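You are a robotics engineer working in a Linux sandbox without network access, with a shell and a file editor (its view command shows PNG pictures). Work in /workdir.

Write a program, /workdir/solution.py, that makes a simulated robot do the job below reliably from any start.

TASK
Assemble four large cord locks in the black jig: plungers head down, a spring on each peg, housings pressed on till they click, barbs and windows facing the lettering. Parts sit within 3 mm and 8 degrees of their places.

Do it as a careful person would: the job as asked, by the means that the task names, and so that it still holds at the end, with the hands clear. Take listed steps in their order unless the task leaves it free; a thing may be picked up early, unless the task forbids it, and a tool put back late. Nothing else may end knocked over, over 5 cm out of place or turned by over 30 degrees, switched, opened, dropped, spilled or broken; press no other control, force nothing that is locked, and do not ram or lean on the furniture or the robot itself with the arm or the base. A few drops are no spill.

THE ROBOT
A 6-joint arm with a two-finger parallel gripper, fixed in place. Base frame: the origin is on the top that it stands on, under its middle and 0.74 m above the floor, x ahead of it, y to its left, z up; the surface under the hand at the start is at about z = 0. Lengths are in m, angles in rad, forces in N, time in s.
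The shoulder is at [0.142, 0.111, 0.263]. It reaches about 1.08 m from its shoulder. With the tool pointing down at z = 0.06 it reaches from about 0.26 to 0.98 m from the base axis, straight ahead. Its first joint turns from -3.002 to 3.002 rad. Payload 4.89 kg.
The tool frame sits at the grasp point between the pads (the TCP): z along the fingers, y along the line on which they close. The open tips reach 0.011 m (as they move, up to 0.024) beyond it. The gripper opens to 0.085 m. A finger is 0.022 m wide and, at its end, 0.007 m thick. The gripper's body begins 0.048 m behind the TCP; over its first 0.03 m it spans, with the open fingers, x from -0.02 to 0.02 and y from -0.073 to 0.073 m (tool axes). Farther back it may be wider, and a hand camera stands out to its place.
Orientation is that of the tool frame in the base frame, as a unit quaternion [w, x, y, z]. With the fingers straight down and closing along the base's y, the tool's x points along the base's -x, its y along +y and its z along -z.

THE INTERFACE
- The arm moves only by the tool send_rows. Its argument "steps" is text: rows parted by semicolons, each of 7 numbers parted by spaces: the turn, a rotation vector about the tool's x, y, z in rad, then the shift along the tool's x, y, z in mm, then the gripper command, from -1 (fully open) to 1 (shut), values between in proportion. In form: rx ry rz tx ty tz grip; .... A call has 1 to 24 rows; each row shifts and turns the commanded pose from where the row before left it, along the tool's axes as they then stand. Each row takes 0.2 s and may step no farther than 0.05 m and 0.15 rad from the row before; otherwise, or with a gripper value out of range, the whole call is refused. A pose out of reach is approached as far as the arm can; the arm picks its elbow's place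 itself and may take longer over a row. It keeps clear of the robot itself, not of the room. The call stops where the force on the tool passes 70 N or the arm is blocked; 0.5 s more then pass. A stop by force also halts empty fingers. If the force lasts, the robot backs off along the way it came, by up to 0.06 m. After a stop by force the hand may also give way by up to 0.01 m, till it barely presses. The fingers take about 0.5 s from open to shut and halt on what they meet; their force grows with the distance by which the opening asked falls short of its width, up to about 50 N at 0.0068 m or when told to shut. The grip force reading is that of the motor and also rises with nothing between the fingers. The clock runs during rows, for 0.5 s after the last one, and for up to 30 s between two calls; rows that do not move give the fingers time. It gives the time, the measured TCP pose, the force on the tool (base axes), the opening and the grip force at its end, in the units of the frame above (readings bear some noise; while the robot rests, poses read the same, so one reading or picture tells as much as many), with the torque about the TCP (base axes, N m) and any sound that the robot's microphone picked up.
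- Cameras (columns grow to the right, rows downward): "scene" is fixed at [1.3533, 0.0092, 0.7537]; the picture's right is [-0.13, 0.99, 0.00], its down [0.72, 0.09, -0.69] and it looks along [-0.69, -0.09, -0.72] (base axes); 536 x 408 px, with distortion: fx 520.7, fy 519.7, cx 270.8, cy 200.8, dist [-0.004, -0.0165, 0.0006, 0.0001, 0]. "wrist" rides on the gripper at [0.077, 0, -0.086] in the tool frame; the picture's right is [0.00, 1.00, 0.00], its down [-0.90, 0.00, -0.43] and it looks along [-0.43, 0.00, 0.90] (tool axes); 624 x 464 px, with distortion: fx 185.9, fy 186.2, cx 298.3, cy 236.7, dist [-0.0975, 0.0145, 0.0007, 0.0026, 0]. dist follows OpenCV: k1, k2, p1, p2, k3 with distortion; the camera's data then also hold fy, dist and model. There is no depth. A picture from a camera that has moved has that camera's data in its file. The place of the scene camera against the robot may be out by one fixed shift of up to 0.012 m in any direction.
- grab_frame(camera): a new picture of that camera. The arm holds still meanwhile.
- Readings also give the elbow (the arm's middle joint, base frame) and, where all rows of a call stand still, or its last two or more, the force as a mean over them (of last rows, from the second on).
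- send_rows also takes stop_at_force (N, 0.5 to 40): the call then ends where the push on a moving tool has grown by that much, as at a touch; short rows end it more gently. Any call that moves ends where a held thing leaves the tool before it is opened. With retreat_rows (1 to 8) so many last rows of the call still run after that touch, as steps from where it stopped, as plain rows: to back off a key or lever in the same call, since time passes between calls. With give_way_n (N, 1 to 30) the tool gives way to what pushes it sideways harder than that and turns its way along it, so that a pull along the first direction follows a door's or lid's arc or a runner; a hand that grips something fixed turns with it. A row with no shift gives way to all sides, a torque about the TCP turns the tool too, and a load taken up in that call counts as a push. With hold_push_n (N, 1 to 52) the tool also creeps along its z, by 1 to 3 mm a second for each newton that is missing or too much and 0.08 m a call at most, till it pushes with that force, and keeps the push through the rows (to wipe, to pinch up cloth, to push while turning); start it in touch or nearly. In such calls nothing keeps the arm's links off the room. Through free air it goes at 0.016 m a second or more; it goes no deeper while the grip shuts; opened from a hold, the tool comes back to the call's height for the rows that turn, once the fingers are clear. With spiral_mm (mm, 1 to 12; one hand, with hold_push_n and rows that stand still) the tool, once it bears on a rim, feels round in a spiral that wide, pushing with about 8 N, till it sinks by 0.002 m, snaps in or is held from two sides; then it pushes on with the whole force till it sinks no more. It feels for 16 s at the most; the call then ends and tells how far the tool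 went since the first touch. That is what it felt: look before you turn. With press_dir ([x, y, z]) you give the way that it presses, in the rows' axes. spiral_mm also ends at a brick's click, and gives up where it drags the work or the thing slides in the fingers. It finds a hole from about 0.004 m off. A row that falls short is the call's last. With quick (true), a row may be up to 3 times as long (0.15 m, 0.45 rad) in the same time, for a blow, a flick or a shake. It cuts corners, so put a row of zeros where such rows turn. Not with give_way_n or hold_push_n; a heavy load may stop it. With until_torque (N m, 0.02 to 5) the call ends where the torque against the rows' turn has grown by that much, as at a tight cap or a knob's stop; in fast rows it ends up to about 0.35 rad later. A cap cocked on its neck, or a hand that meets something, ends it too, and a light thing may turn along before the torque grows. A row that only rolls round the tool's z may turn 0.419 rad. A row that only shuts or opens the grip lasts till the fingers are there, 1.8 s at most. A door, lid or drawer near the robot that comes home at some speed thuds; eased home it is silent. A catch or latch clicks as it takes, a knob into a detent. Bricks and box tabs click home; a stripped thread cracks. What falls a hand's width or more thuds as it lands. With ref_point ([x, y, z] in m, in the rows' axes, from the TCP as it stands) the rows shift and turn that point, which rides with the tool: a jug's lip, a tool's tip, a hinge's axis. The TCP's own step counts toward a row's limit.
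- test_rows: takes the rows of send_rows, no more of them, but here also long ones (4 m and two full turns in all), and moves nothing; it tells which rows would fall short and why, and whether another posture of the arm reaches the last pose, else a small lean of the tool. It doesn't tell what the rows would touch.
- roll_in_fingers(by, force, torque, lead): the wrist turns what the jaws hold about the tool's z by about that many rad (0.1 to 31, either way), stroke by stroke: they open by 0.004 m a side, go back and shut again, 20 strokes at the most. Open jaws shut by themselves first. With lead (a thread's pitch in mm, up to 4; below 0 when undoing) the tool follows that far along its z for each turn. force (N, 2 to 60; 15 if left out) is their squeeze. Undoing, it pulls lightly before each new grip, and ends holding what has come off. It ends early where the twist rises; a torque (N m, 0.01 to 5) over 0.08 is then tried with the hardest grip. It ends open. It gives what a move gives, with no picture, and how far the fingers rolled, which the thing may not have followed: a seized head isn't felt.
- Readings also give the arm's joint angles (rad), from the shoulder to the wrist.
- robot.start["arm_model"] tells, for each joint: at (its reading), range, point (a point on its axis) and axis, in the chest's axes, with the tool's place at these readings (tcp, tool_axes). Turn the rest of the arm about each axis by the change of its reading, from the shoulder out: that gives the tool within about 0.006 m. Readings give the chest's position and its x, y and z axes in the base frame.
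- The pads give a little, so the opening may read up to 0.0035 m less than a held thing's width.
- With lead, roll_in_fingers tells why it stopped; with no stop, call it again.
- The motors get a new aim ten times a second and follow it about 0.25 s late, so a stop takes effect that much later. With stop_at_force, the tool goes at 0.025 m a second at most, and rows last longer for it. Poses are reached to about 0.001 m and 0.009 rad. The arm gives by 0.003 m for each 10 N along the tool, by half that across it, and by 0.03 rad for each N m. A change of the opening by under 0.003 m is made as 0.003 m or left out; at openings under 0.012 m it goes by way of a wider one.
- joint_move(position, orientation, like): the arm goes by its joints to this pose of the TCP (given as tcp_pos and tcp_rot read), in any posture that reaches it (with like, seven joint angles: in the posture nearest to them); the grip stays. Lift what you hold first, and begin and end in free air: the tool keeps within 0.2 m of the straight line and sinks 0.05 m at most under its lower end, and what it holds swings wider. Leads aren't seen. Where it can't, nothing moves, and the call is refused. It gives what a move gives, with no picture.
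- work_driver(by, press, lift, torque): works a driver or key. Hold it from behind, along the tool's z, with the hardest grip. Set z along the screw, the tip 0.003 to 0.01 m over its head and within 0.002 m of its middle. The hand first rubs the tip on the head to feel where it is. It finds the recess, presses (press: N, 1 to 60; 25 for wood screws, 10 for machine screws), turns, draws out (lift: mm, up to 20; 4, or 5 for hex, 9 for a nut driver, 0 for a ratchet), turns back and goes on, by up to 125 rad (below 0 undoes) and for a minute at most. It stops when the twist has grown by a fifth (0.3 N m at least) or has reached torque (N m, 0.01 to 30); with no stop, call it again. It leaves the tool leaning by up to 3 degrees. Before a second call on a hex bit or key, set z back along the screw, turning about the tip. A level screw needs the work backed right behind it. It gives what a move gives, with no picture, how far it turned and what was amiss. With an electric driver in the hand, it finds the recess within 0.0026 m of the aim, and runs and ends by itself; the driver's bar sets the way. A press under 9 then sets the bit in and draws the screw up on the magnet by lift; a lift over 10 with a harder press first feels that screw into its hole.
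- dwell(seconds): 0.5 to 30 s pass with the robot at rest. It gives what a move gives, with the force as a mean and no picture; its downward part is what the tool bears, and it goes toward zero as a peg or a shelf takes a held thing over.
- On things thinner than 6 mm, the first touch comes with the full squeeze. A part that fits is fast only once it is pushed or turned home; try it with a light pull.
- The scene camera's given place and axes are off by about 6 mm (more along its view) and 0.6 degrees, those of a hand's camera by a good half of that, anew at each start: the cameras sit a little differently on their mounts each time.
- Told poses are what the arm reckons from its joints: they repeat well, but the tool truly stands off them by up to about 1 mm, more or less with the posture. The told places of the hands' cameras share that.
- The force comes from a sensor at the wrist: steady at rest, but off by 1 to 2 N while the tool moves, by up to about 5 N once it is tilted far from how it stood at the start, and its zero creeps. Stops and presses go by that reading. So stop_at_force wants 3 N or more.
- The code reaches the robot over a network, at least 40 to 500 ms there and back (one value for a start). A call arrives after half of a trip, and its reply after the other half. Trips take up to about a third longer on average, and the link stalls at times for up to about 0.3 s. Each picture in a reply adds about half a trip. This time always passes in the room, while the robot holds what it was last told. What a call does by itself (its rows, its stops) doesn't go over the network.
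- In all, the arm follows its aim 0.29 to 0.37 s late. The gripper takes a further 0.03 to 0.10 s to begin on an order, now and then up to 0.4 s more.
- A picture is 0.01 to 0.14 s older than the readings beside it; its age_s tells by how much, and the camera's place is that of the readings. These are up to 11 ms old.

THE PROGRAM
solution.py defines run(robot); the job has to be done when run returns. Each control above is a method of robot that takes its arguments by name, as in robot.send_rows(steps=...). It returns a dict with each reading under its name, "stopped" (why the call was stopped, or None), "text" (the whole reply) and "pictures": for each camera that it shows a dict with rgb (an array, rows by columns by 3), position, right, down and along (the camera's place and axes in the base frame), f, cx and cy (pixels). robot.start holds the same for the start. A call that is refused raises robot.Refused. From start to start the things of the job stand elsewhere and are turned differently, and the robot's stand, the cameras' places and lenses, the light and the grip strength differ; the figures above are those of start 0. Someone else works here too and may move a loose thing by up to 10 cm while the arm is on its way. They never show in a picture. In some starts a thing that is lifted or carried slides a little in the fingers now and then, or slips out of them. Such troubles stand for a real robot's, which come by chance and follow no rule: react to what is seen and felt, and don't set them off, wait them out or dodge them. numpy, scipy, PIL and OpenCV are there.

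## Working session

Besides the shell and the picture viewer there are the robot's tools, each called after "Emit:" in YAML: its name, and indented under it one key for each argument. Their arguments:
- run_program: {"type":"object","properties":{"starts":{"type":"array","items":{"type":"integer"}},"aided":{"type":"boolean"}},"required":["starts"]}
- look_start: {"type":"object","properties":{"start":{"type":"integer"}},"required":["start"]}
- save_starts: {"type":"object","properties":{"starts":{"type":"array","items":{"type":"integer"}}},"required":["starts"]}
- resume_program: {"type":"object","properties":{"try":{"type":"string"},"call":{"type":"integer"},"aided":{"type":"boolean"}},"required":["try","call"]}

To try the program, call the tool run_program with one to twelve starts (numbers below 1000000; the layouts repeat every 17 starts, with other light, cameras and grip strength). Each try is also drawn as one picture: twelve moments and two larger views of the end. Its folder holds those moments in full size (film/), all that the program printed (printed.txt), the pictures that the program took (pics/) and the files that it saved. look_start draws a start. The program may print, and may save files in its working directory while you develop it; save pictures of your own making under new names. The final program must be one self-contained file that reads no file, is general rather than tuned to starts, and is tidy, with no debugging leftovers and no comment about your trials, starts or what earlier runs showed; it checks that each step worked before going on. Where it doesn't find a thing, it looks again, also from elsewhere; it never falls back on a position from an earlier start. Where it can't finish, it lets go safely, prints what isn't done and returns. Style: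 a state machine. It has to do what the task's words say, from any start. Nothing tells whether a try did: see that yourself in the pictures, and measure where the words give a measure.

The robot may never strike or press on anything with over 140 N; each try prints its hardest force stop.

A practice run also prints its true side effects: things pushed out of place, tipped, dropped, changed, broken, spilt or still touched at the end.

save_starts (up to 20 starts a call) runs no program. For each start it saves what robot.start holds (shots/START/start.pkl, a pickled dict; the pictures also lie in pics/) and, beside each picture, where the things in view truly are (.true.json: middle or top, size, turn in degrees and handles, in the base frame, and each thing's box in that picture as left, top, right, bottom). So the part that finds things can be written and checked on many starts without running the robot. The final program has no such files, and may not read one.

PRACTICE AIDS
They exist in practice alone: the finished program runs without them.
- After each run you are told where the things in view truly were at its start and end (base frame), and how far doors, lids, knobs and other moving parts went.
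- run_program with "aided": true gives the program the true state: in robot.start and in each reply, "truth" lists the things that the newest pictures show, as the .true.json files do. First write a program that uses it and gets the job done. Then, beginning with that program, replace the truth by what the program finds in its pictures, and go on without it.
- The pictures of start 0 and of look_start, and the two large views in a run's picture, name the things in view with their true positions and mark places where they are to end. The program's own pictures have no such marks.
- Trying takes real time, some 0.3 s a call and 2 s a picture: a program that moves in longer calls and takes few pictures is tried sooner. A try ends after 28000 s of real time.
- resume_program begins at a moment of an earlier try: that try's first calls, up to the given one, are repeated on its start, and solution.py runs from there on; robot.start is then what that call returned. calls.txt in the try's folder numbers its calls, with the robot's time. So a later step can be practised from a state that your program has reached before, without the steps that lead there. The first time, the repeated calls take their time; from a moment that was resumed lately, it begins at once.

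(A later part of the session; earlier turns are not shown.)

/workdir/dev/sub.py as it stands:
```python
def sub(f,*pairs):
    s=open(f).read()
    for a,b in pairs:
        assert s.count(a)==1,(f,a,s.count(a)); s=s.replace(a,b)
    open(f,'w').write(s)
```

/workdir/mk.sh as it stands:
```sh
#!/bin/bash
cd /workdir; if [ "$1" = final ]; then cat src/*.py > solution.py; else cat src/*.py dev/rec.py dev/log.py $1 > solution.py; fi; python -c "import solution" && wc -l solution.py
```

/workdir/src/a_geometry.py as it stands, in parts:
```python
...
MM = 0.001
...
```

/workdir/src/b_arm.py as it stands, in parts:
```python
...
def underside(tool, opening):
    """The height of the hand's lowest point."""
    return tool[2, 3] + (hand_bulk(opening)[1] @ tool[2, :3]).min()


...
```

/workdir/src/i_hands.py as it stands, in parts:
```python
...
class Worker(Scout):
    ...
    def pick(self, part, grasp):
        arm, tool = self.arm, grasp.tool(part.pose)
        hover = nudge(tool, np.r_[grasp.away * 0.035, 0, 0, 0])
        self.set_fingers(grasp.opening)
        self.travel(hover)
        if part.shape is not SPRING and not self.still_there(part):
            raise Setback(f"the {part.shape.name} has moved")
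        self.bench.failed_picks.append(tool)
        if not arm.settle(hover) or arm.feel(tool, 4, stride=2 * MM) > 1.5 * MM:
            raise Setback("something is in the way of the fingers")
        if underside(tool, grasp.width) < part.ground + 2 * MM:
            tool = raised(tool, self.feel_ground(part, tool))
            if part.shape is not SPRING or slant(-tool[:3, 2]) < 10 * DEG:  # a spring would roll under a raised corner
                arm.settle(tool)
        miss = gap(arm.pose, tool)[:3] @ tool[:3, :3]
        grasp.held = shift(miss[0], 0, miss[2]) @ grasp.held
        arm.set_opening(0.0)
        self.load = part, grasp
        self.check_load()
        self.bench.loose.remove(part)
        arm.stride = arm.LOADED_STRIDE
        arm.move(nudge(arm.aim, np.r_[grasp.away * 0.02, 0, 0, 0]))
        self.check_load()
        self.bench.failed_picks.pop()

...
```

```bash
cd /workdir; grep -v 'RESULT\|lifted\|carried' runs/055_start201/log.txt | grep -n -B3 -A1 'rack\|!!' | cut -c1-190 | head -70
```

```text
17- 132  272 pick w4.3 o16.3 tilt 12 camz 0.21 held [-4.3 0.0 24.1 | 180.0 -78.0 180.0] under 0.7
18- 139  292    feel left 2.7 under 0.2 xy [ 0.54 -0.07] F [-0.4  0.1  0.9] 
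19- 143  298    STOP stopped in row 16: the held thing left the tool; the commanded pose is now the measured one [] w 0.0 thud
20: 143  298 !! the part has slipped from the fingers
21- 148  303 == survey None None
--
62- 437  902 pick w4.3 o16.3 tilt 25 camz 0.42 held [-5.6 0.0 25.3 | 180.0 -65.0 180.0] under 0.9
63- 446  924    feel left 2.6 under 0.0 xy [-0.43 -0.34] F [-1.8 -0.6  1.4] 
64- 450  930    STOP stopped in row 14: the held thing left the tool; the commanded pose is now the measured one [] w 0.0 None
65: 450  930 !! the part has slipped from the fingers
66- 455  935 == survey None None
--
127- 888 1827    feel left 2.7 under 0.2 xy [ 0.23 -0.29] F [ 0.9  0.2 -0.2] 
128- 895 1839    STOP stopped in row 8: the held thing left the tool; the commanded pose is now the measured one [] w 0.0 None
129- 895 1839    feel left 15.0 under 20.8 xy [-0.   -0.69] F [-0.8 -0.3  0.6] 
130: 895 1839 !! the spring is not in the fingers as it should be
131- 900 1845 == survey None None
--
134- 925 1899 insp spring [566.9 -73.5 23.0 | -95.8 0.0 0.0] 0.90 lead 0.0 gr 14 true [567 -73  23] y166 t0 d[0.1 0.5 0. ]
135- 925 1899 pick w4.3 o16.3 tilt 35 camz -0.57 held [-6.3 0.0 26.3 | 0.0 35.0 180.0] under 14.8
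136- 936 1923    feel left 1.9 under 13.3 xy [0.24 0.18] F [ 1.8  0.6 -1.5] 
137: 937 1924 !! the spring is not in the fingers as it should be
138- 942 1930 == survey None None
139- 946 1938 NEW large lock spring [0.572, -0.058, 0.023] 7.0 0
140: 948 1940 NEW spring rack [0.627, -0.07, 0.011] 167.0 0
141- 961 1960 [('s', 0.9, 571, -59), ('h', 0.81, 772, -391), ('h', 0.86, 573, -286), ('h', 0.82, 581, -160), ('h', 0.74, 467, -138), ('p', 0.69, 903, -128), ('p', 0.66, 611, -388), ('p', 0.8
--
147- 996 2046 pick w4.3 o16.3 tilt 12 camz -0.21 held [3.1 0.0 24.1 | 0.0 -78.0 180.0] under 0.4
148-1002 2060    feel left 2.5 under -0.0 xy [-0.02  0.23] F [-1.   0.4 -0.2] 
149-1007 2072    STOP stopped in row 17: the held thing left the tool; the commanded pose is now the measured one [] w 0.0 None
150:1007 2072 !! the part has slipped from the fingers
151-1012 2077 == survey None None
152-1016 2084 NEW large lock spring [0.617, 0.119, 0.002] -71.0 90
153-1031 2107 [('h', 0.81, 772, -391), ('h', 0.81, 581, -160), ('h', 0.74, 468, -138), ('h', 0.87, 573, -286), ('p', 0.71, 903, -128), ('p', 0.68, 610, -388), ('p', 0.8, 489, -226), ('p', 0.
154:1031 2107 !! ('w4', 't12') [1, 1, 1, 1, 1, 1, 1, 1, 1, 1, 1, 1, 1, 1, 1, 1, 1, 1, 1, 1, 1, 1, 1, 1, 1]
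155:1031 2107 !! ('w4', 't25') [1, 1]
```

```bash
cd /workdir && python - <<'EOF'
exec(open('dev/sub.py').read())
sub('src/i_hands.py',("        if underside(tool, grasp.width) < part.ground + 2 * MM:\n","        if not part.upright and underside(tool, grasp.width) < part.ground + 2 * MM:\n"))
EOF
./mk.sh
```

```text
2543 solution.py
```

Emit:
run_program:
  starts: [127,128,129,130,131,132,133,134,135,136,137,138]

```text
start 127: the program ran to its end; ended at 1689 s after 861 calls; force stops 0; side effects: none; picture: runs/056_start127/film.png
truly, at the start (base frame, m): large lock plunger middle [0.715, 0.05, 0.012], turned 157.0 degrees; large lock spring middle [0.629, -0.018, 0.023], turned 178.0 degrees; large lock plunger middle [0.976, -0.055, 0.012], turned 114.0 degrees; large lock spring middle [0.591, -0.017, 0.023], turned 178.0 degrees; large lock plunger middle [0.502, -0.28, 0.012], turned 10.0 degrees; large lock spring middle [0.553, -0.016, 0.023], turned 178.0 degrees; large lock plunger middle [0.715, -0.099, 0.012], turned 119.0 degrees; large lock spring middle [0.515, -0.015, 0.023], turned 178.0 degrees; large lock housing middle [0.928, 0.005, 0.007], turned -84.0 degrees; large lock housing middle [0.639, -0.103, 0.007], turned 91.0 degrees; large lock housing middle [0.564, -0.252, 0.007], turned 171.0 degrees; large lock housing middle [0.851, 0.019, 0.007], turned 164.0 degrees; housing rack middle [0.703, -0.235, 0.011], turned 180.0 degrees; yellow cord tip middle [0.435, -0.164, 0.006], turned 180.0 degrees; yellow cord tip middle [0.394, -0.164, 0.006], turned -180.0 degrees; leaflet middle [0.801, -0.396, 0.133], turned -177.0 degrees
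truly, at the end (base frame, m): large lock plunger middle [0.677, -0.145, 0.028], turned 180.0 degrees; large lock plunger middle [0.729, -0.145, 0.028], turned -180.0 degrees; large lock plunger middle [0.625, -0.145, 0.028], turned -180.0 degrees; large lock plunger middle [0.781, -0.145, 0.028], turned 180.0 degrees; large lock housing middle [0.677, -0.145, 0.037], turned 180.0 degrees; large lock housing middle [0.729, -0.145, 0.037], turned -180.0 degrees; large lock housing middle [0.625, -0.145, 0.037], turned 180.0 degrees; large lock housing middle [0.781, -0.145, 0.037], turned -180.0 degrees; plunger rack middle [0.808, -0.05, 0.007], turned 180.0 degrees; spring rack middle [0.573, -0.017, 0.011], turned 178.0 degrees; housing rack middle [0.703, -0.235, 0.011], turned 180.0 degrees; yellow cord tip middle [0.435, -0.164, 0.006], turned 180.0 degrees; yellow drawcord middle [0.415, -0.078, 0.003]; leaflet middle [0.801, -0.396, 0.133], turned -177.0 degrees; yellow cord tip middle [0.394, -0.164, 0.006], turned -180.0 degrees; red cord tip middle [0.349, -0.164, 0.006], turned 180.0 degrees
fit: the part has slipped from the fingers
clicked 4 setbacks 1 cpu 85
calls 861 pics 184 t 1688

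start 128: the program ran to its end; ended at 1606 s after 713 calls; force stops 0; side effects: none; picture: runs/056_start128/film.png
truly, at the start (base frame, m): large lock plunger middle [0.566, -0.177, 0.012], turned -170.0 degrees; large lock spring middle [0.467, -0.201, 0.023], turned -149.0 degrees; large lock plunger middle [0.433, -0.086, 0.012], turned -133.0 degrees; large lock spring middle [0.434, -0.22, 0.023], turned -149.0 degrees; large lock plunger middle [0.383, -0.326, 0.012], turned -168.0 degrees; large lock spring middle [0.402, -0.24, 0.023], turned -149.0 degrees; large lock plunger middle [0.701, -0.359, 0.012], turned 70.0 degrees; large lock spring middle [0.369, -0.259, 0.023], turned -149.0 degrees; large lock housing middle [0.782, -0.269, 0.007], turned -150.0 degrees; large lock housing middle [0.523, -0.366, 0.013], turned -27.0 degrees; large lock housing middle [0.712, -0.273, 0.007], turned -58.0 degrees; large lock housing middle [0.71, -0.132, 0.007], turned -19.0 degrees
truly, at the end (base frame, m): large lock housing middle [0.631, -0.295, 0.037], turned 180.0 degrees; large lock housing middle [0.578, -0.295, 0.037], turned 180.0 degrees; large lock housing middle [0.527, -0.295, 0.037], turned 180.0 degrees; large lock housing middle [0.475, -0.295, 0.037], turned -180.0 degrees; plunger rack middle [0.659, -0.193, 0.007], turned -177.0 degrees; spring rack middle [0.419, -0.229, 0.011], turned -149.0 degrees; housing rack middle [0.528, -0.393, 0.011], turned -172.0 degrees; yellow cord tip middle [0.285, -0.314, 0.006], turned 180.0 degrees; yellow drawcord middle [0.265, -0.228, 0.003]; leaflet middle [0.606, -0.556, 0.133], turned -179.0 degrees; yellow cord tip middle [0.243, -0.314, 0.006], turned 180.0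 degrees; red cord tip middle [0.199, -0.314, 0.006], turned 180.0 degrees; red drawcord middle [0.178, -0.228, 0.003]; red cord tip middle [0.157, -0.314, 0.006], turned 180.0 degrees
clicked 4 setbacks 0 cpu 62
calls 713 pics 152 t 1606

start 129: the program ran to its end; ended at 1551 s after 755 calls; force stops 0; side effects: none; picture: runs/056_start129/film.png
truly, at the start (base frame, m): large lock plunger middle [0.802, -0.075, 0.012], turned 63.0 degrees; large lock spring middle [0.634, -0.16, 0.023], turned 177.0 degrees; large lock plunger middle [0.675, -0.092, 0.012], turned -152.0 degrees; large lock plunger middle [0.507, -0.084, 0.012], turned -108.0 degrees; large lock plunger middle [0.92, -0.303, 0.012], turned -109.0 degrees; large lock housing middle [0.954, -0.131, 0.007], turned 139.0 degrees; large lock housing middle [0.847, -0.07, 0.007], turned 174.0 degrees; large lock housing middle [0.855, -0.197, 0.007], turned 99.0 degrees; large lock housing middle [0.859, -0.31, 0.007], turned 139.0 degrees; yellow cord tip middle [0.394, -0.264, 0.006], turned -180.0 degrees; yellow cord tip middle [0.435, -0.264, 0.006], turned 180.0 degrees; red cord tip middle [0.349, -0.264, 0.006], turned 180.0 degrees; red cord tip middle [0.308, -0.264, 0.006], turned -180.0 degrees; white cord tip middle [0.263, -0.264, 0.006], turned 180.0 degrees; white cord tip middle [0.222, -0.264, 0.006], turned -180.0 degrees; yellow drawcord middle [0.415, -0.178, 0.003]
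truly, at the end (base frame, m): large lock plunger middle [0.729, -0.245, 0.028], turned -180.0 degrees; large lock plunger middle [0.781, -0.245, 0.028], turned -180.0 degrees; large lock housing middle [0.625, -0.245, 0.037], turned -180.0 degrees; large lock housing middle [0.677, -0.245, 0.037], turned 179.0 degrees; large lock housing middle [0.729, -0.245, 0.037], turned 180.0 degrees; large lock housing middle [0.781, -0.245, 0.037], turned 180.0 degrees; plunger rack middle [0.808, -0.15, 0.007], turned 180.0 degrees; spring rack middle [0.577, -0.157, 0.011], turned 177.0 degrees; housing rack middle [0.703, -0.335, 0.011], turned 180.0 degrees; yellow cord tip middle [0.435, -0.264, 0.006], turned 180.0 degrees; yellow drawcord middle [0.415, -0.178, 0.003]; leaflet middle [0.714, -0.506, 0.133], turned -179.0 degrees; yellow cord tip middle [0.394, -0.264, 0.006], turned -180.0 degrees; red cord tip middle [0.349, -0.264, 0.006], turned 180.0 degrees; red drawcord middle [0.328, -0.178, 0.003]; red cord tip middle [0.308, -0.264, 0.006], turned -180.0 degrees
clicked 4 setbacks 0 cpu 76
calls 755 pics 152 t 1551

start 130: the program ran to its end; ended at 1382 s after 694 calls; force stops 0; side effects: none; picture: runs/056_start130/film.png
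truly, at the start (base frame, m): large lock plunger middle [0.488, 0.436, 0.012], turned 60.0 degrees; large lock plunger middle [0.574, 0.515, 0.012], turned -136.0 degrees; large lock plunger middle [0.485, 0.26, 0.012], turned -171.0 degrees; large lock plunger middle [0.443, 0.7, 0.012], turned -160.0 degrees; large lock housing middle [0.554, 0.667, 0.007], turned -114.0 degrees; large lock housing middle [0.652, 0.352, 0.012], turned 46.0 degrees; large lock housing middle [0.467, 0.322, 0.007], turned -40.0 degrees; large lock housing middle [0.483, 0.605, 0.007], turned 148.0 degrees; spring rack middle [0.423, 0.502, 0.011], turned -129.0 degrees; yellow drawcord middle [0.313, 0.274, 0.003]; red drawcord middle [0.251, 0.212, 0.003]
truly, at the end (base frame, m): large lock plunger middle [0.583, 0.448, 0.028], turned -135.0 degrees; large lock plunger middle [0.619, 0.485, 0.028], turned -135.0 degrees; large lock housing middle [0.583, 0.448, 0.037], turned -135.0 degrees; large lock housing middle [0.619, 0.485, 0.037], turned -135.0 degrees; large lock housing middle [0.546, 0.411, 0.037], turned -135.0 degrees; large lock housing middle [0.509, 0.375, 0.037], turned -135.0 degrees; spring rack middle [0.423, 0.502, 0.011], turned -129.0 degrees; plunger rack middle [0.571, 0.571, 0.007], turned -135.0 degrees; housing rack middle [0.627, 0.366, 0.011], turned -135.0 degrees; yellow cord tip middle [0.389, 0.227, 0.006], turned -135.0 degrees; yellow drawcord middle [0.313, 0.274, 0.003]; yellow cord tip middle [0.359, 0.198, 0.006], turned -135.0 degrees; leaflet middle [0.803, 0.286, 0.133], turned -134.0 degrees; red cord tip middle [0.328, 0.167, 0.006], turned -135.0 degrees; red drawcord middle [0.251, 0.212, 0.003]; red cord tip middle [0.298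, 0.137, 0.006], turned -135.0 degrees
clicked 4 setbacks 0 cpu 67
calls 694 pics 150 t 1382

start 131: the program ran to its end; ended at 1823 s after 905 calls; force stops 0; side effects: none; picture: runs/056_start131/film.png
truly, at the start (base frame, m): large lock plunger middle [0.853, -0.171, 0.012], turned 37.0 degrees; large lock spring middle [0.621, -0.093, 0.023], turned 173.0 degrees; large lock plunger middle [0.681, 0.041, 0.012], turned -16.0 degrees; large lock spring middle [0.583, -0.088, 0.023], turned 173.0 degrees; large lock plunger middle [0.488, -0.166, 0.012], turned -76.0 degrees; large lock spring middle [0.545, -0.083, 0.023], turned 173.0 degrees; large lock plunger middle [0.499, -0.227, 0.012], turned -49.0 degrees; large lock spring middle [0.508, -0.079, 0.023], turned 173.0 degrees; large lock housing middle [0.882, -0.064, 0.007], turned -156.0 degrees; large lock housing middle [0.743, 0.013, 0.007], turned -152.0 degrees; large lock housing middle [0.796, -0.197, 0.007], turned 126.0 degrees; large lock housing middle [0.769, -0.099, 0.007], turned -157.0 degrees; spring rack middle [0.564, -0.086, 0.011], turned 173.0 degrees; plunger rack middle [0.758, -0.05, 0.007], turned 180.0 degrees; yellow drawcord middle [0.365, -0.078, 0.003]; yellow cord tip middle [0.385, -0.164, 0.006], turned 180.0 degrees
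truly, at the end (base frame, m): large lock housing middle [0.575, -0.145, 0.037], turned 180.0 degrees; large lock housing middle [0.627, -0.145, 0.037], turned 180.0 degrees; large lock housing middle [0.73, -0.145, 0.037], turned -180.0 degrees; large lock housing middle [0.679, -0.145, 0.037], turned 180.0 degrees; spring rack middle [0.564, -0.086, 0.011], turned 173.0 degrees; plunger rack middle [0.758, -0.05, 0.007], turned 180.0 degrees; housing rack middle [0.653, -0.235, 0.011], turned 180.0 degrees; yellow cord tip middle [0.385, -0.164, 0.006], turned 180.0 degrees; yellow drawcord middle [0.365, -0.078, 0.003]; leaflet middle [0.617, -0.407, 0.133], turned 180.0 degrees; yellow cord tip middle [0.344, -0.164, 0.006], turned -180.0 degrees; red cord tip middle [0.299, -0.164, 0.006], turned 180.0 degrees; red drawcord middle [0.278, -0.078, 0.003]; red cord tip middle [0.258, -0.164, 0.006], turned -180.0 degrees
fit: the part has slipped from the fingers
move: the part has slipped from the fingers
clicked 4 setbacks 2 cpu 152
calls 905 pics 199 t 1822

start 132: the program ran to its end; ended at 1925 s after 912 calls; force stops 0; side effects: none; picture: runs/056_start132/film.png
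truly, at the start (base frame, m): large lock plunger middle [0.788, -0.297, 0.012], turned 3.0 degrees; large lock spring middle [0.552, -0.254, 0.023], turned 177.0 degrees; large lock plunger middle [0.721, -0.34, 0.012], turned -54.0 degrees; large lock spring middle [0.514, -0.252, 0.023], turned 177.0 degrees; large lock plunger middle [0.673, -0.329, 0.012], turned -153.0 degrees; large lock plunger middle [0.578, -0.196, 0.012], turned -122.0 degrees; large lock housing middle [0.445, -0.348, 0.007], turned 51.0 degrees; large lock housing middle [0.754, -0.247, 0.007], turned 9.0 degrees; large lock housing middle [0.433, -0.408, 0.007], turned -171.0 degrees; large lock housing middle [0.356, -0.163, 0.007], turned -26.0 degrees; spring rack middle [0.495, -0.251, 0.011], turned 177.0 degrees; yellow cord tip middle [0.335, -0.314, 0.006], turned 180.0 degrees; yellow drawcord middle [0.315, -0.228, 0.003]; yellow cord tip middle [0.294, -0.314, 0.006], turned -180.0 degrees; red cord tip middle [0.249, -0.314, 0.006], turned 180.0 degrees; housing rack middle [0.603, -0.385, 0.011], turned 180.0 degrees
truly, at the end (base frame, m): large lock housing middle [0.525, -0.295, 0.037], turned -180.0 degrees; large lock housing middle [0.681, -0.295, 0.037], turned -180.0 degrees; large lock housing middle [0.577, -0.295, 0.037], turned -179.0 degrees; large lock housing middle [0.629, -0.295, 0.037], turned -180.0 degrees; plunger rack middle [0.708, -0.2, 0.007], turned 180.0 degrees; spring rack middle [0.494, -0.251, 0.011], turned 177.0 degrees; housing rack middle [0.603, -0.385, 0.011], turned 180.0 degrees; yellow cord tip middle [0.335, -0.314, 0.006], turned 180.0 degrees; yellow drawcord middle [0.315, -0.228, 0.003]; yellow cord tip middle [0.294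, -0.314, 0.006], turned -180.0 degrees; leaflet middle [0.728, -0.551, 0.133], turned -177.0 degrees; red cord tip middle [0.249, -0.314, 0.006], turned 180.0 degrees; red drawcord middle [0.228, -0.228, 0.003]; red cord tip middle [0.208, -0.314, 0.006], turned -180.0 degrees
move: the housing has moved
clicked 4 setbacks 1 cpu 157
calls 912 pics 204 t 1925

start 133: the program ran to its end; ended at 1588 s after 787 calls; force stops 0; side effects: none; picture: runs/056_start133/film.png
truly, at the start (base frame, m): large lock plunger middle [0.897, -0.035, 0.012], turned -136.0 degrees; large lock spring middle [0.681, -0.084, 0.023], turned 174.0 degrees; large lock plunger middle [0.61, -0.387, 0.012], turned 83.0 degrees; large lock spring middle [0.643, -0.08, 0.023], turned 174.0 degrees; large lock plunger middle [0.903, -0.128, 0.012], turned 74.0 degrees; large lock spring middle [0.605, -0.077, 0.023], turned 174.0 degrees; large lock plunger middle [0.489, -0.225, 0.012], turned -166.0 degrees; large lock housing middle [0.581, -0.159, 0.013], turned -83.0 degrees; large lock housing middle [0.468, -0.137, 0.007], turned 65.0 degrees; large lock housing middle [0.772, -0.39, 0.007], turned 153.0 degrees; large lock housing middle [0.574, -0.285, 0.007], turned -148.0 degrees; yellow cord tip middle [0.435, -0.264, 0.006], turned 180.0 degrees; housing rack middle [0.676, -0.31, 0.011], turned -176.0 degrees; plunger rack middle [0.683, -0.148, 0.007], turned -179.0 degrees; spring rack middle [0.624, -0.079, 0.011], turned 174.0 degrees; yellow drawcord middle [0.415, -0.178, 0.003]
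truly, at the end (base frame, m): large lock plunger middle [0.78, -0.246, 0.028], turned 180.0 degrees; large lock housing middle [0.78, -0.246, 0.037], turned -180.0 degrees; large lock housing middle [0.728, -0.245, 0.037], turned -180.0 degrees; large lock housing middle [0.625, -0.246, 0.037], turned 180.0 degrees; large lock housing middle [0.676, -0.245, 0.037], turned -180.0 degrees; plunger rack middle [0.684, -0.148, 0.007], turned -179.0 degrees; spring rack middle [0.623, -0.078, 0.011], turned 175.0 degrees; housing rack middle [0.676, -0.31, 0.011], turned -176.0 degrees; yellow cord tip middle [0.435, -0.264, 0.006], turned 180.0 degrees; yellow drawcord middle [0.415, -0.178, 0.003]; yellow cord tip middle [0.393, -0.264, 0.006], turned 180.0 degrees; leaflet middle [0.712, -0.519, 0.133], turned 180.0 degrees; red cord tip middle [0.349, -0.264, 0.006], turned 180.0 degrees; red drawcord middle [0.328, -0.178, 0.003]; red cord tip middle [0.307, -0.264, 0.006], turned 180.0 degrees
clicked 4 setbacks 0 cpu 133
calls 787 pics 158 t 1588

start 134: the program ran to its end; ended at 2551 s after 1212 calls; force stops 0; side effects: none; picture: runs/056_start134/film.png
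truly, at the start (base frame, m): large lock plunger middle [0.896, -0.309, 0.012], turned -38.0 degrees; large lock plunger middle [0.701, -0.277, 0.012], turned 160.0 degrees; large lock plunger middle [0.934, -0.138, 0.012], turned 18.0 degrees; large lock plunger middle [0.808, -0.299, 0.012], turned 20.0 degrees; large lock housing middle [0.499, -0.266, 0.007], turned 26.0 degrees; large lock housing middle [0.85, -0.208, 0.007], turned -29.0 degrees; large lock housing middle [0.561, -0.097, 0.007], turned -168.0 degrees; large lock housing middle [0.617, -0.06, 0.013], turned -99.0 degrees; spring rack middle [0.502, -0.182, 0.011], turned 175.0 degrees; yellow drawcord middle [0.365, -0.178, 0.003]; yellow cord tip middle [0.385, -0.264, 0.006], turned 180.0 degrees; red drawcord middle [0.278, -0.178, 0.003]; yellow cord tip middle [0.344, -0.264, 0.006], turned -180.0 degrees; plunger rack middle [0.719, -0.086, 0.007], turned 176.0 degrees; red cord tip middle [0.299, -0.264, 0.006], turned 180.0 degrees; red cord tip middle [0.258, -0.264, 0.006], turned -180.0 degrees
truly, at the end (base frame, m): large lock housing middle [0.627, -0.245, 0.037], turned -180.0 degrees; large lock housing middle [0.731, -0.245, 0.037], turned 180.0 degrees; large lock housing middle [0.679, -0.245, 0.037], turned 180.0 degrees; large lock housing middle [0.575, -0.245, 0.037], turned -180.0 degrees; plunger rack middle [0.719, -0.086, 0.007], turned 176.0 degrees; spring rack middle [0.502, -0.182, 0.011], turned 175.0 degrees; housing rack middle [0.653, -0.335, 0.011], turned 180.0 degrees; leaflet middle [0.675, -0.479, 0.133], turned 175.0 degrees; yellow drawcord middle [0.365, -0.178, 0.003]; red cord tip middle [0.299, -0.264, 0.006], turned 180.0 degrees; red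 drawcord middle [0.278, -0.178, 0.003]; red cord tip middle [0.258, -0.264, 0.006], turned -180.0 degrees
fit: the part has slipped from the fingers
fit: the part has slipped from the fingers
fit: the part has slipped from the fingers
clicked 4 setbacks 3 cpu 221
calls 1212 pics 294 t 2550

start 135: the program ran to its end; ended at 1918 s after 1033 calls; force stops 0; side effects: none; picture: runs/056_start135/film.png
truly, at the start (base frame, m): large lock plunger middle [0.829, -0.278, 0.012], turned -13.0 degrees; large lock spring middle [0.643, -0.249, 0.023], turned -177.0 degrees; large lock plunger middle [0.516, -0.059, 0.012], turned -146.0 degrees; large lock plunger middle [0.519, -0.202, 0.012], turned 19.0 degrees; large lock plunger middle [0.625, -0.119, 0.012], turned 61.0 degrees; large lock housing middle [0.447, -0.337, 0.007], turned -26.0 degrees; large lock housing middle [0.789, -0.149, 0.007], turned -5.0 degrees; large lock housing middle [0.559, -0.336, 0.007], turned -178.0 degrees; large lock housing middle [0.555, -0.137, 0.007], turned 179.0 degrees
truly, at the end (base frame, m): large lock housing middle [0.731, -0.296, 0.037], turned 180.0 degrees; large lock housing middle [0.627, -0.295, 0.037], turned -180.0 degrees; large lock housing middle [0.678, -0.295, 0.037], turned 180.0 degrees; large lock housing middle [0.575, -0.296, 0.037], turned -180.0 degrees; plunger rack middle [0.703, -0.178, 0.007], turned 179.0 degrees; spring rack middle [0.588, -0.252, 0.011], turned -177.0 degrees; housing rack middle [0.652, -0.385, 0.011], turned 180.0 degrees; yellow cord tip middle [0.385, -0.314, 0.006], turned 180.0 degrees; yellow drawcord middle [0.365, -0.228, 0.003]; leaflet middle [0.758, -0.537, 0.133], turned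 174.0 degrees; yellow cord tip middle [0.343, -0.314, 0.006], turned 180.0 degrees; red cord tip middle [0.299, -0.314, 0.006], turned 180.0 degrees; red drawcord middle [0.278, -0.228, 0.003]; red cord tip middle [0.257, -0.314, 0.006], turned 180.0 degrees
fit: the part has slipped from the fingers
fit: the spring is not in the fingers as it should be
move: the part has slipped from the fingers
clicked 4 setbacks 3 cpu 89
calls 1033 pics 225 t 1918

start 136: the program ran to its end; ended at 1379 s after 744 calls; force stops 0; side effects: none; picture: runs/056_start136/film.png
truly, at the start (base frame, m): large lock plunger middle [0.852, -0.181, 0.012], turned -144.0 degrees; large lock plunger middle [0.867, 0.027, 0.012], turned -42.0 degrees; large lock plunger middle [0.742, -0.106, 0.012], turned 2.0 degrees; large lock plunger middle [0.944, -0.121, 0.012], turned -125.0 degrees; large lock housing middle [0.77, 0.043, 0.007], turned 9.0 degrees; large lock housing middle [0.695, 0.0, 0.007], turned -161.0 degrees; large lock housing middle [0.925, -0.182, 0.007], turned -148.0 degrees; large lock housing middle [0.511, -0.013, 0.007], turned 140.0 degrees; yellow drawcord middle [0.465, -0.078, 0.003]; red drawcord middle [0.378, -0.078, 0.003]; white drawcord middle [0.293, -0.078, 0.003]; spring rack middle [0.61, -0.078, 0.011], turned -178.0 degrees; yellow cord tip middle [0.443, -0.164, 0.006], turned 180.0 degrees; red cord tip middle [0.399, -0.164, 0.006], turned 180.0 degrees; yellow cord tip middle [0.485, -0.164, 0.006], turned 180.0 degrees; red cord tip middle [0.357, -0.164, 0.006], turned 180.0 degrees
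truly, at the end (base frame, m): large lock housing middle [0.779, -0.146, 0.037], turned 180.0 degrees; large lock housing middle [0.675, -0.146, 0.037], turned 180.0 degrees; large lock housing middle [0.831, -0.146, 0.037], turned -180.0 degrees; large lock housing middle [0.727, -0.146, 0.037], turned 180.0 degrees; plunger rack middle [0.857, -0.05, 0.007], turned 180.0 degrees; spring rack middle [0.61, -0.078, 0.011], turned -178.0 degrees; housing rack middle [0.752, -0.235, 0.011], turned 180.0 degrees; yellow drawcord middle [0.465, -0.078, 0.003]; leaflet middle [0.84, -0.398, 0.133], turned 174.0 degrees; yellow cord tip middle [0.443, -0.164, 0.006], turned 180.0 degrees; red cord tip middle [0.399, -0.164, 0.006], turned 180.0 degrees; red drawcord middle [0.378, -0.078, 0.003]; red cord tip middle [0.357, -0.164, 0.006], turned 180.0 degrees
clicked 4 setbacks 0 cpu 72
calls 744 pics 150 t 1379

start 137: the program ran to its end; ended at 1808 s after 921 calls; force stops 0; side effects: none; picture: runs/056_start137/film.png
truly, at the start (base frame, m): large lock plunger middle [0.686, -0.331, 0.012], turned -51.0 degrees; large lock spring middle [0.774, -0.027, 0.023], turned 166.0 degrees; large lock plunger middle [0.603, -0.244, 0.012], turned 68.0 degrees; large lock spring middle [0.737, -0.018, 0.023], turned 166.0 degrees; large lock plunger middle [0.912, -0.241, 0.012], turned 144.0 degrees; large lock spring middle [0.7, -0.008, 0.023], turned 166.0 degrees; large lock plunger middle [0.778, -0.158, 0.012], turned -126.0 degrees; large lock housing middle [0.578, -0.303, 0.007], turned 81.0 degrees; large lock housing middle [0.885, -0.159, 0.007], turned 87.0 degrees; large lock housing middle [0.505, -0.118, 0.009], turned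 -47.0 degrees; large lock housing middle [0.582, -0.182, 0.007], turned 93.0 degrees; yellow drawcord middle [0.464, -0.127, 0.003]; red drawcord middle [0.377, -0.127, 0.003]; white drawcord middle [0.292, -0.128, 0.003]; spring rack middle [0.719, -0.013, 0.011], turned 166.0 degrees
truly, at the end (base frame, m): large lock housing middle [0.829, -0.195, 0.037], turned -180.0 degrees; large lock housing middle [0.726, -0.195, 0.037], turned -180.0 degrees; large lock housing middle [0.674, -0.195, 0.037], turned -180.0 degrees; large lock housing middle [0.778, -0.195, 0.037], turned 180.0 degrees; spring rack middle [0.718, -0.013, 0.011], turned 166.0 degrees; plunger rack middle [0.856, -0.1, 0.007], turned -180.0 degrees; housing rack middle [0.751, -0.285, 0.011], turned -180.0 degrees; yellow drawcord middle [0.464, -0.127, 0.003]; leaflet middle [0.773, -0.461, 0.133], turned 180.0 degrees; red cord tip middle [0.398, -0.214, 0.006], turned -180.0 degrees; red drawcord middle [0.377, -0.127, 0.003]; red cord tip middle [0.356, -0.214, 0.006], turned -180.0 degrees
fit: the part has slipped from the fingers
take_off: the spring does not sit as it should
clicked 4 setbacks 2 cpu 109
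calls 921 pics 204 t 1808

start 138: the program ran to its end; ended at 1797 s after 988 calls; force stops 0; side effects: none; picture: runs/056_start138/film.png
truly, at the start (base frame, m): large lock plunger middle [0.794, -0.33, 0.012], turned -42.0 degrees; large lock plunger middle [0.639, 0.046, 0.012], turned 155.0 degrees; large lock plunger middle [0.611, -0.24, 0.012], turned 57.0 degrees; large lock plunger middle [0.811, 0.023, 0.012], turned 84.0 degrees; large lock housing middle [0.716, -0.025, 0.007], turned -161.0 degrees; large lock housing middle [0.745, -0.157, 0.007], turned 164.0 degrees; large lock housing middle [0.589, -0.051, 0.007], turned -43.0 degrees; large lock housing middle [0.602, -0.144, 0.007], turned 175.0 degrees
truly, at the end (base frame, m): large lock housing middle [0.781, -0.195, 0.037], turned -180.0 degrees; large lock housing middle [0.728, -0.195, 0.037], turned 180.0 degrees; large lock housing middle [0.677, -0.195, 0.037], turned 180.0 degrees; large lock housing middle [0.625, -0.195, 0.037], turned 180.0 degrees; plunger rack middle [0.808, -0.1, 0.007], turned 180.0 degrees; spring rack middle [0.586, -0.11, 0.011], turned 179.0 degrees; housing rack middle [0.703, -0.285, 0.011], turned 180.0 degrees; yellow cord tip middle [0.435, -0.214, 0.006], turned 180.0 degrees; yellow drawcord middle [0.415, -0.128, 0.003]; yellow cord tip middle [0.394, -0.214, 0.006], turned -180.0 degrees; leaflet middle [0.713, -0.469, 0.133], turned 180.0 degrees; red cord tip middle [0.349, -0.214, 0.006], turned 180.0 degrees; red drawcord middle [0.328, -0.128, 0.003]; red cord tip middle [0.308, -0.214, 0.006], turned -180.0 degrees
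fit: the part has slipped from the fingers
take_off: the plunger does not sit as it should
inspect: the housing is not where it was seen
clicked 4 setbacks 3 cpu 122
calls 988 pics 232 t 1797
```

```bash
cd /workdir; cp -r src /tmp/src_056; for s in 135 137 138; do echo == $s; grep -B7 -A2 '!! \(take_off\|fit: the spring is\|inspect\)' runs/056_start$s/log.txt | cut -c1-200; done
```

```text
== 135
 362  682    feel left 5.2 under 48.6 xy [0.27 0.04] F [-0.5  0.9  0.6] 
 364  685 seated spring True [0.0 0.0 0.0 | 180.0 0.0 0.0] 1.00 lead 2.1 no truth
 372  694 seated plunger True [-0.1 0.5 0.5 | -0.2 -0.3 -0.9] 0.67 lead 2.7 no truth
 378  702 insp spring [607.1 -252.0 23.0 | 93.1 0.0 0.0] 0.90 lead 2.7 gr 14 no truth
 378  702 == fit 2 spring
 378  702 pick w4.3 o16.3 tilt 0 camz 0.00 held [0.0 0.0 25.2 | 180.0 0.0 180.0] under 24.0
 385  718    STOP stopped in row 3: the held thing left the tool; the commanded pose is now the measured one [] w 0.0 None
 385  718 !! fit: the spring is not in the fingers as it should be
 385  718 == recover 2 spring
 390  724 == survey 2 spring
== 137
 308  630 seated plunger True [-0.2 -0.3 -0.1 | 0.1 0.2 -1.9] 0.69 lead 3.0 no truth
 314  638 seated plunger True [0.3 -0.5 -0.0 | 0.1 0.2 -2.2] 0.70 lead 2.7 no truth
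 320  650    feel left 3.4 under 46.9 xy [-0.15 -0.49] F [-0.9 -0.6  0.6] 
 322  653 seated spring True [0.5 -0.2 0.0 | 180.0 0.0 0.0] 1.00 lead 2.7 no truth
 330  663 seated plunger True [-0.1 -0.1 -0.0 | -0.0 0.1 -2.0] 0.64 lead 1.6 no truth
 338  678 seated spring False [0.0 0.0 0.0 | 180.0 0.0 0.0] 0.00 lead 1.6 no truth
 338  678 == take_off 1 spring
 338  678 !! take_off: the spring does not sit as it should
 338  678 == recover 1 spring
 340  680 == survey 1 spring
== 138
  97  203 == recover 1 plunger
 102  209 == survey 1 plunger
 128  248 [('s', 0.9, 529, -109), ('s', 0.9, 567, -109), ('s', 0.9, 605, -109), ('s', 0.9, 643, -110), ('h', 0.83, 602, -143), ('h', 0.82, 589, -50), ('h', 0.84, 716, -24), ('h', 0.75, 746, -155), ('p
 128  248 == review 1 plunger
 134  270 seated plunger True [-0.7 0.1 -0.2 | 0.2 -0.2 0.5] 0.75 lead 3.0 no truth
 148  289 seated plunger False [-0.5 -6.2 0.9 | 0.0 7.6 1.3] 0.21 lead 0.1 no truth
 148  289 == take_off 1 plunger
 148  289 !! take_off: the plunger does not sit as it should
 148  289 == recover 1 plunger
 150  291 == survey 1 plunger
--
 482  890    feel left 13.5 under 51.4 xy [0.11 0.32] F [0.3 0.8 0.6] 
 488  899    feel left 13.6 under 51.5 xy [0.01 0.42] F [-0.5  1.4  0.3] 
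 490  904    feel left 2.4 under 40.3 xy [0.01 0.02] F [0.3 1.1 1.2] 
 501  920    feel left 3.3 under 46.8 xy [-0.4   0.12] F [0.5 0.9 0.4] 
 503  922 seated spring True [0.0 0.0 0.0 | 180.0 0.0 0.0] 1.00 lead 2.3 no truth
 515  939 seated plunger True [-0.6 -0.1 -0.0 | 0.3 -0.2 -1.8] 0.75 lead 2.9 no truth
 526  962 insp NONE for housing [602.3 -143.2 6.8 | 175.8 0.0 90.0] 0.84
 526  962 !! inspect: the housing is not where it was seen
 526  962 == recover 0 None
 528  968 == survey 0 None
```

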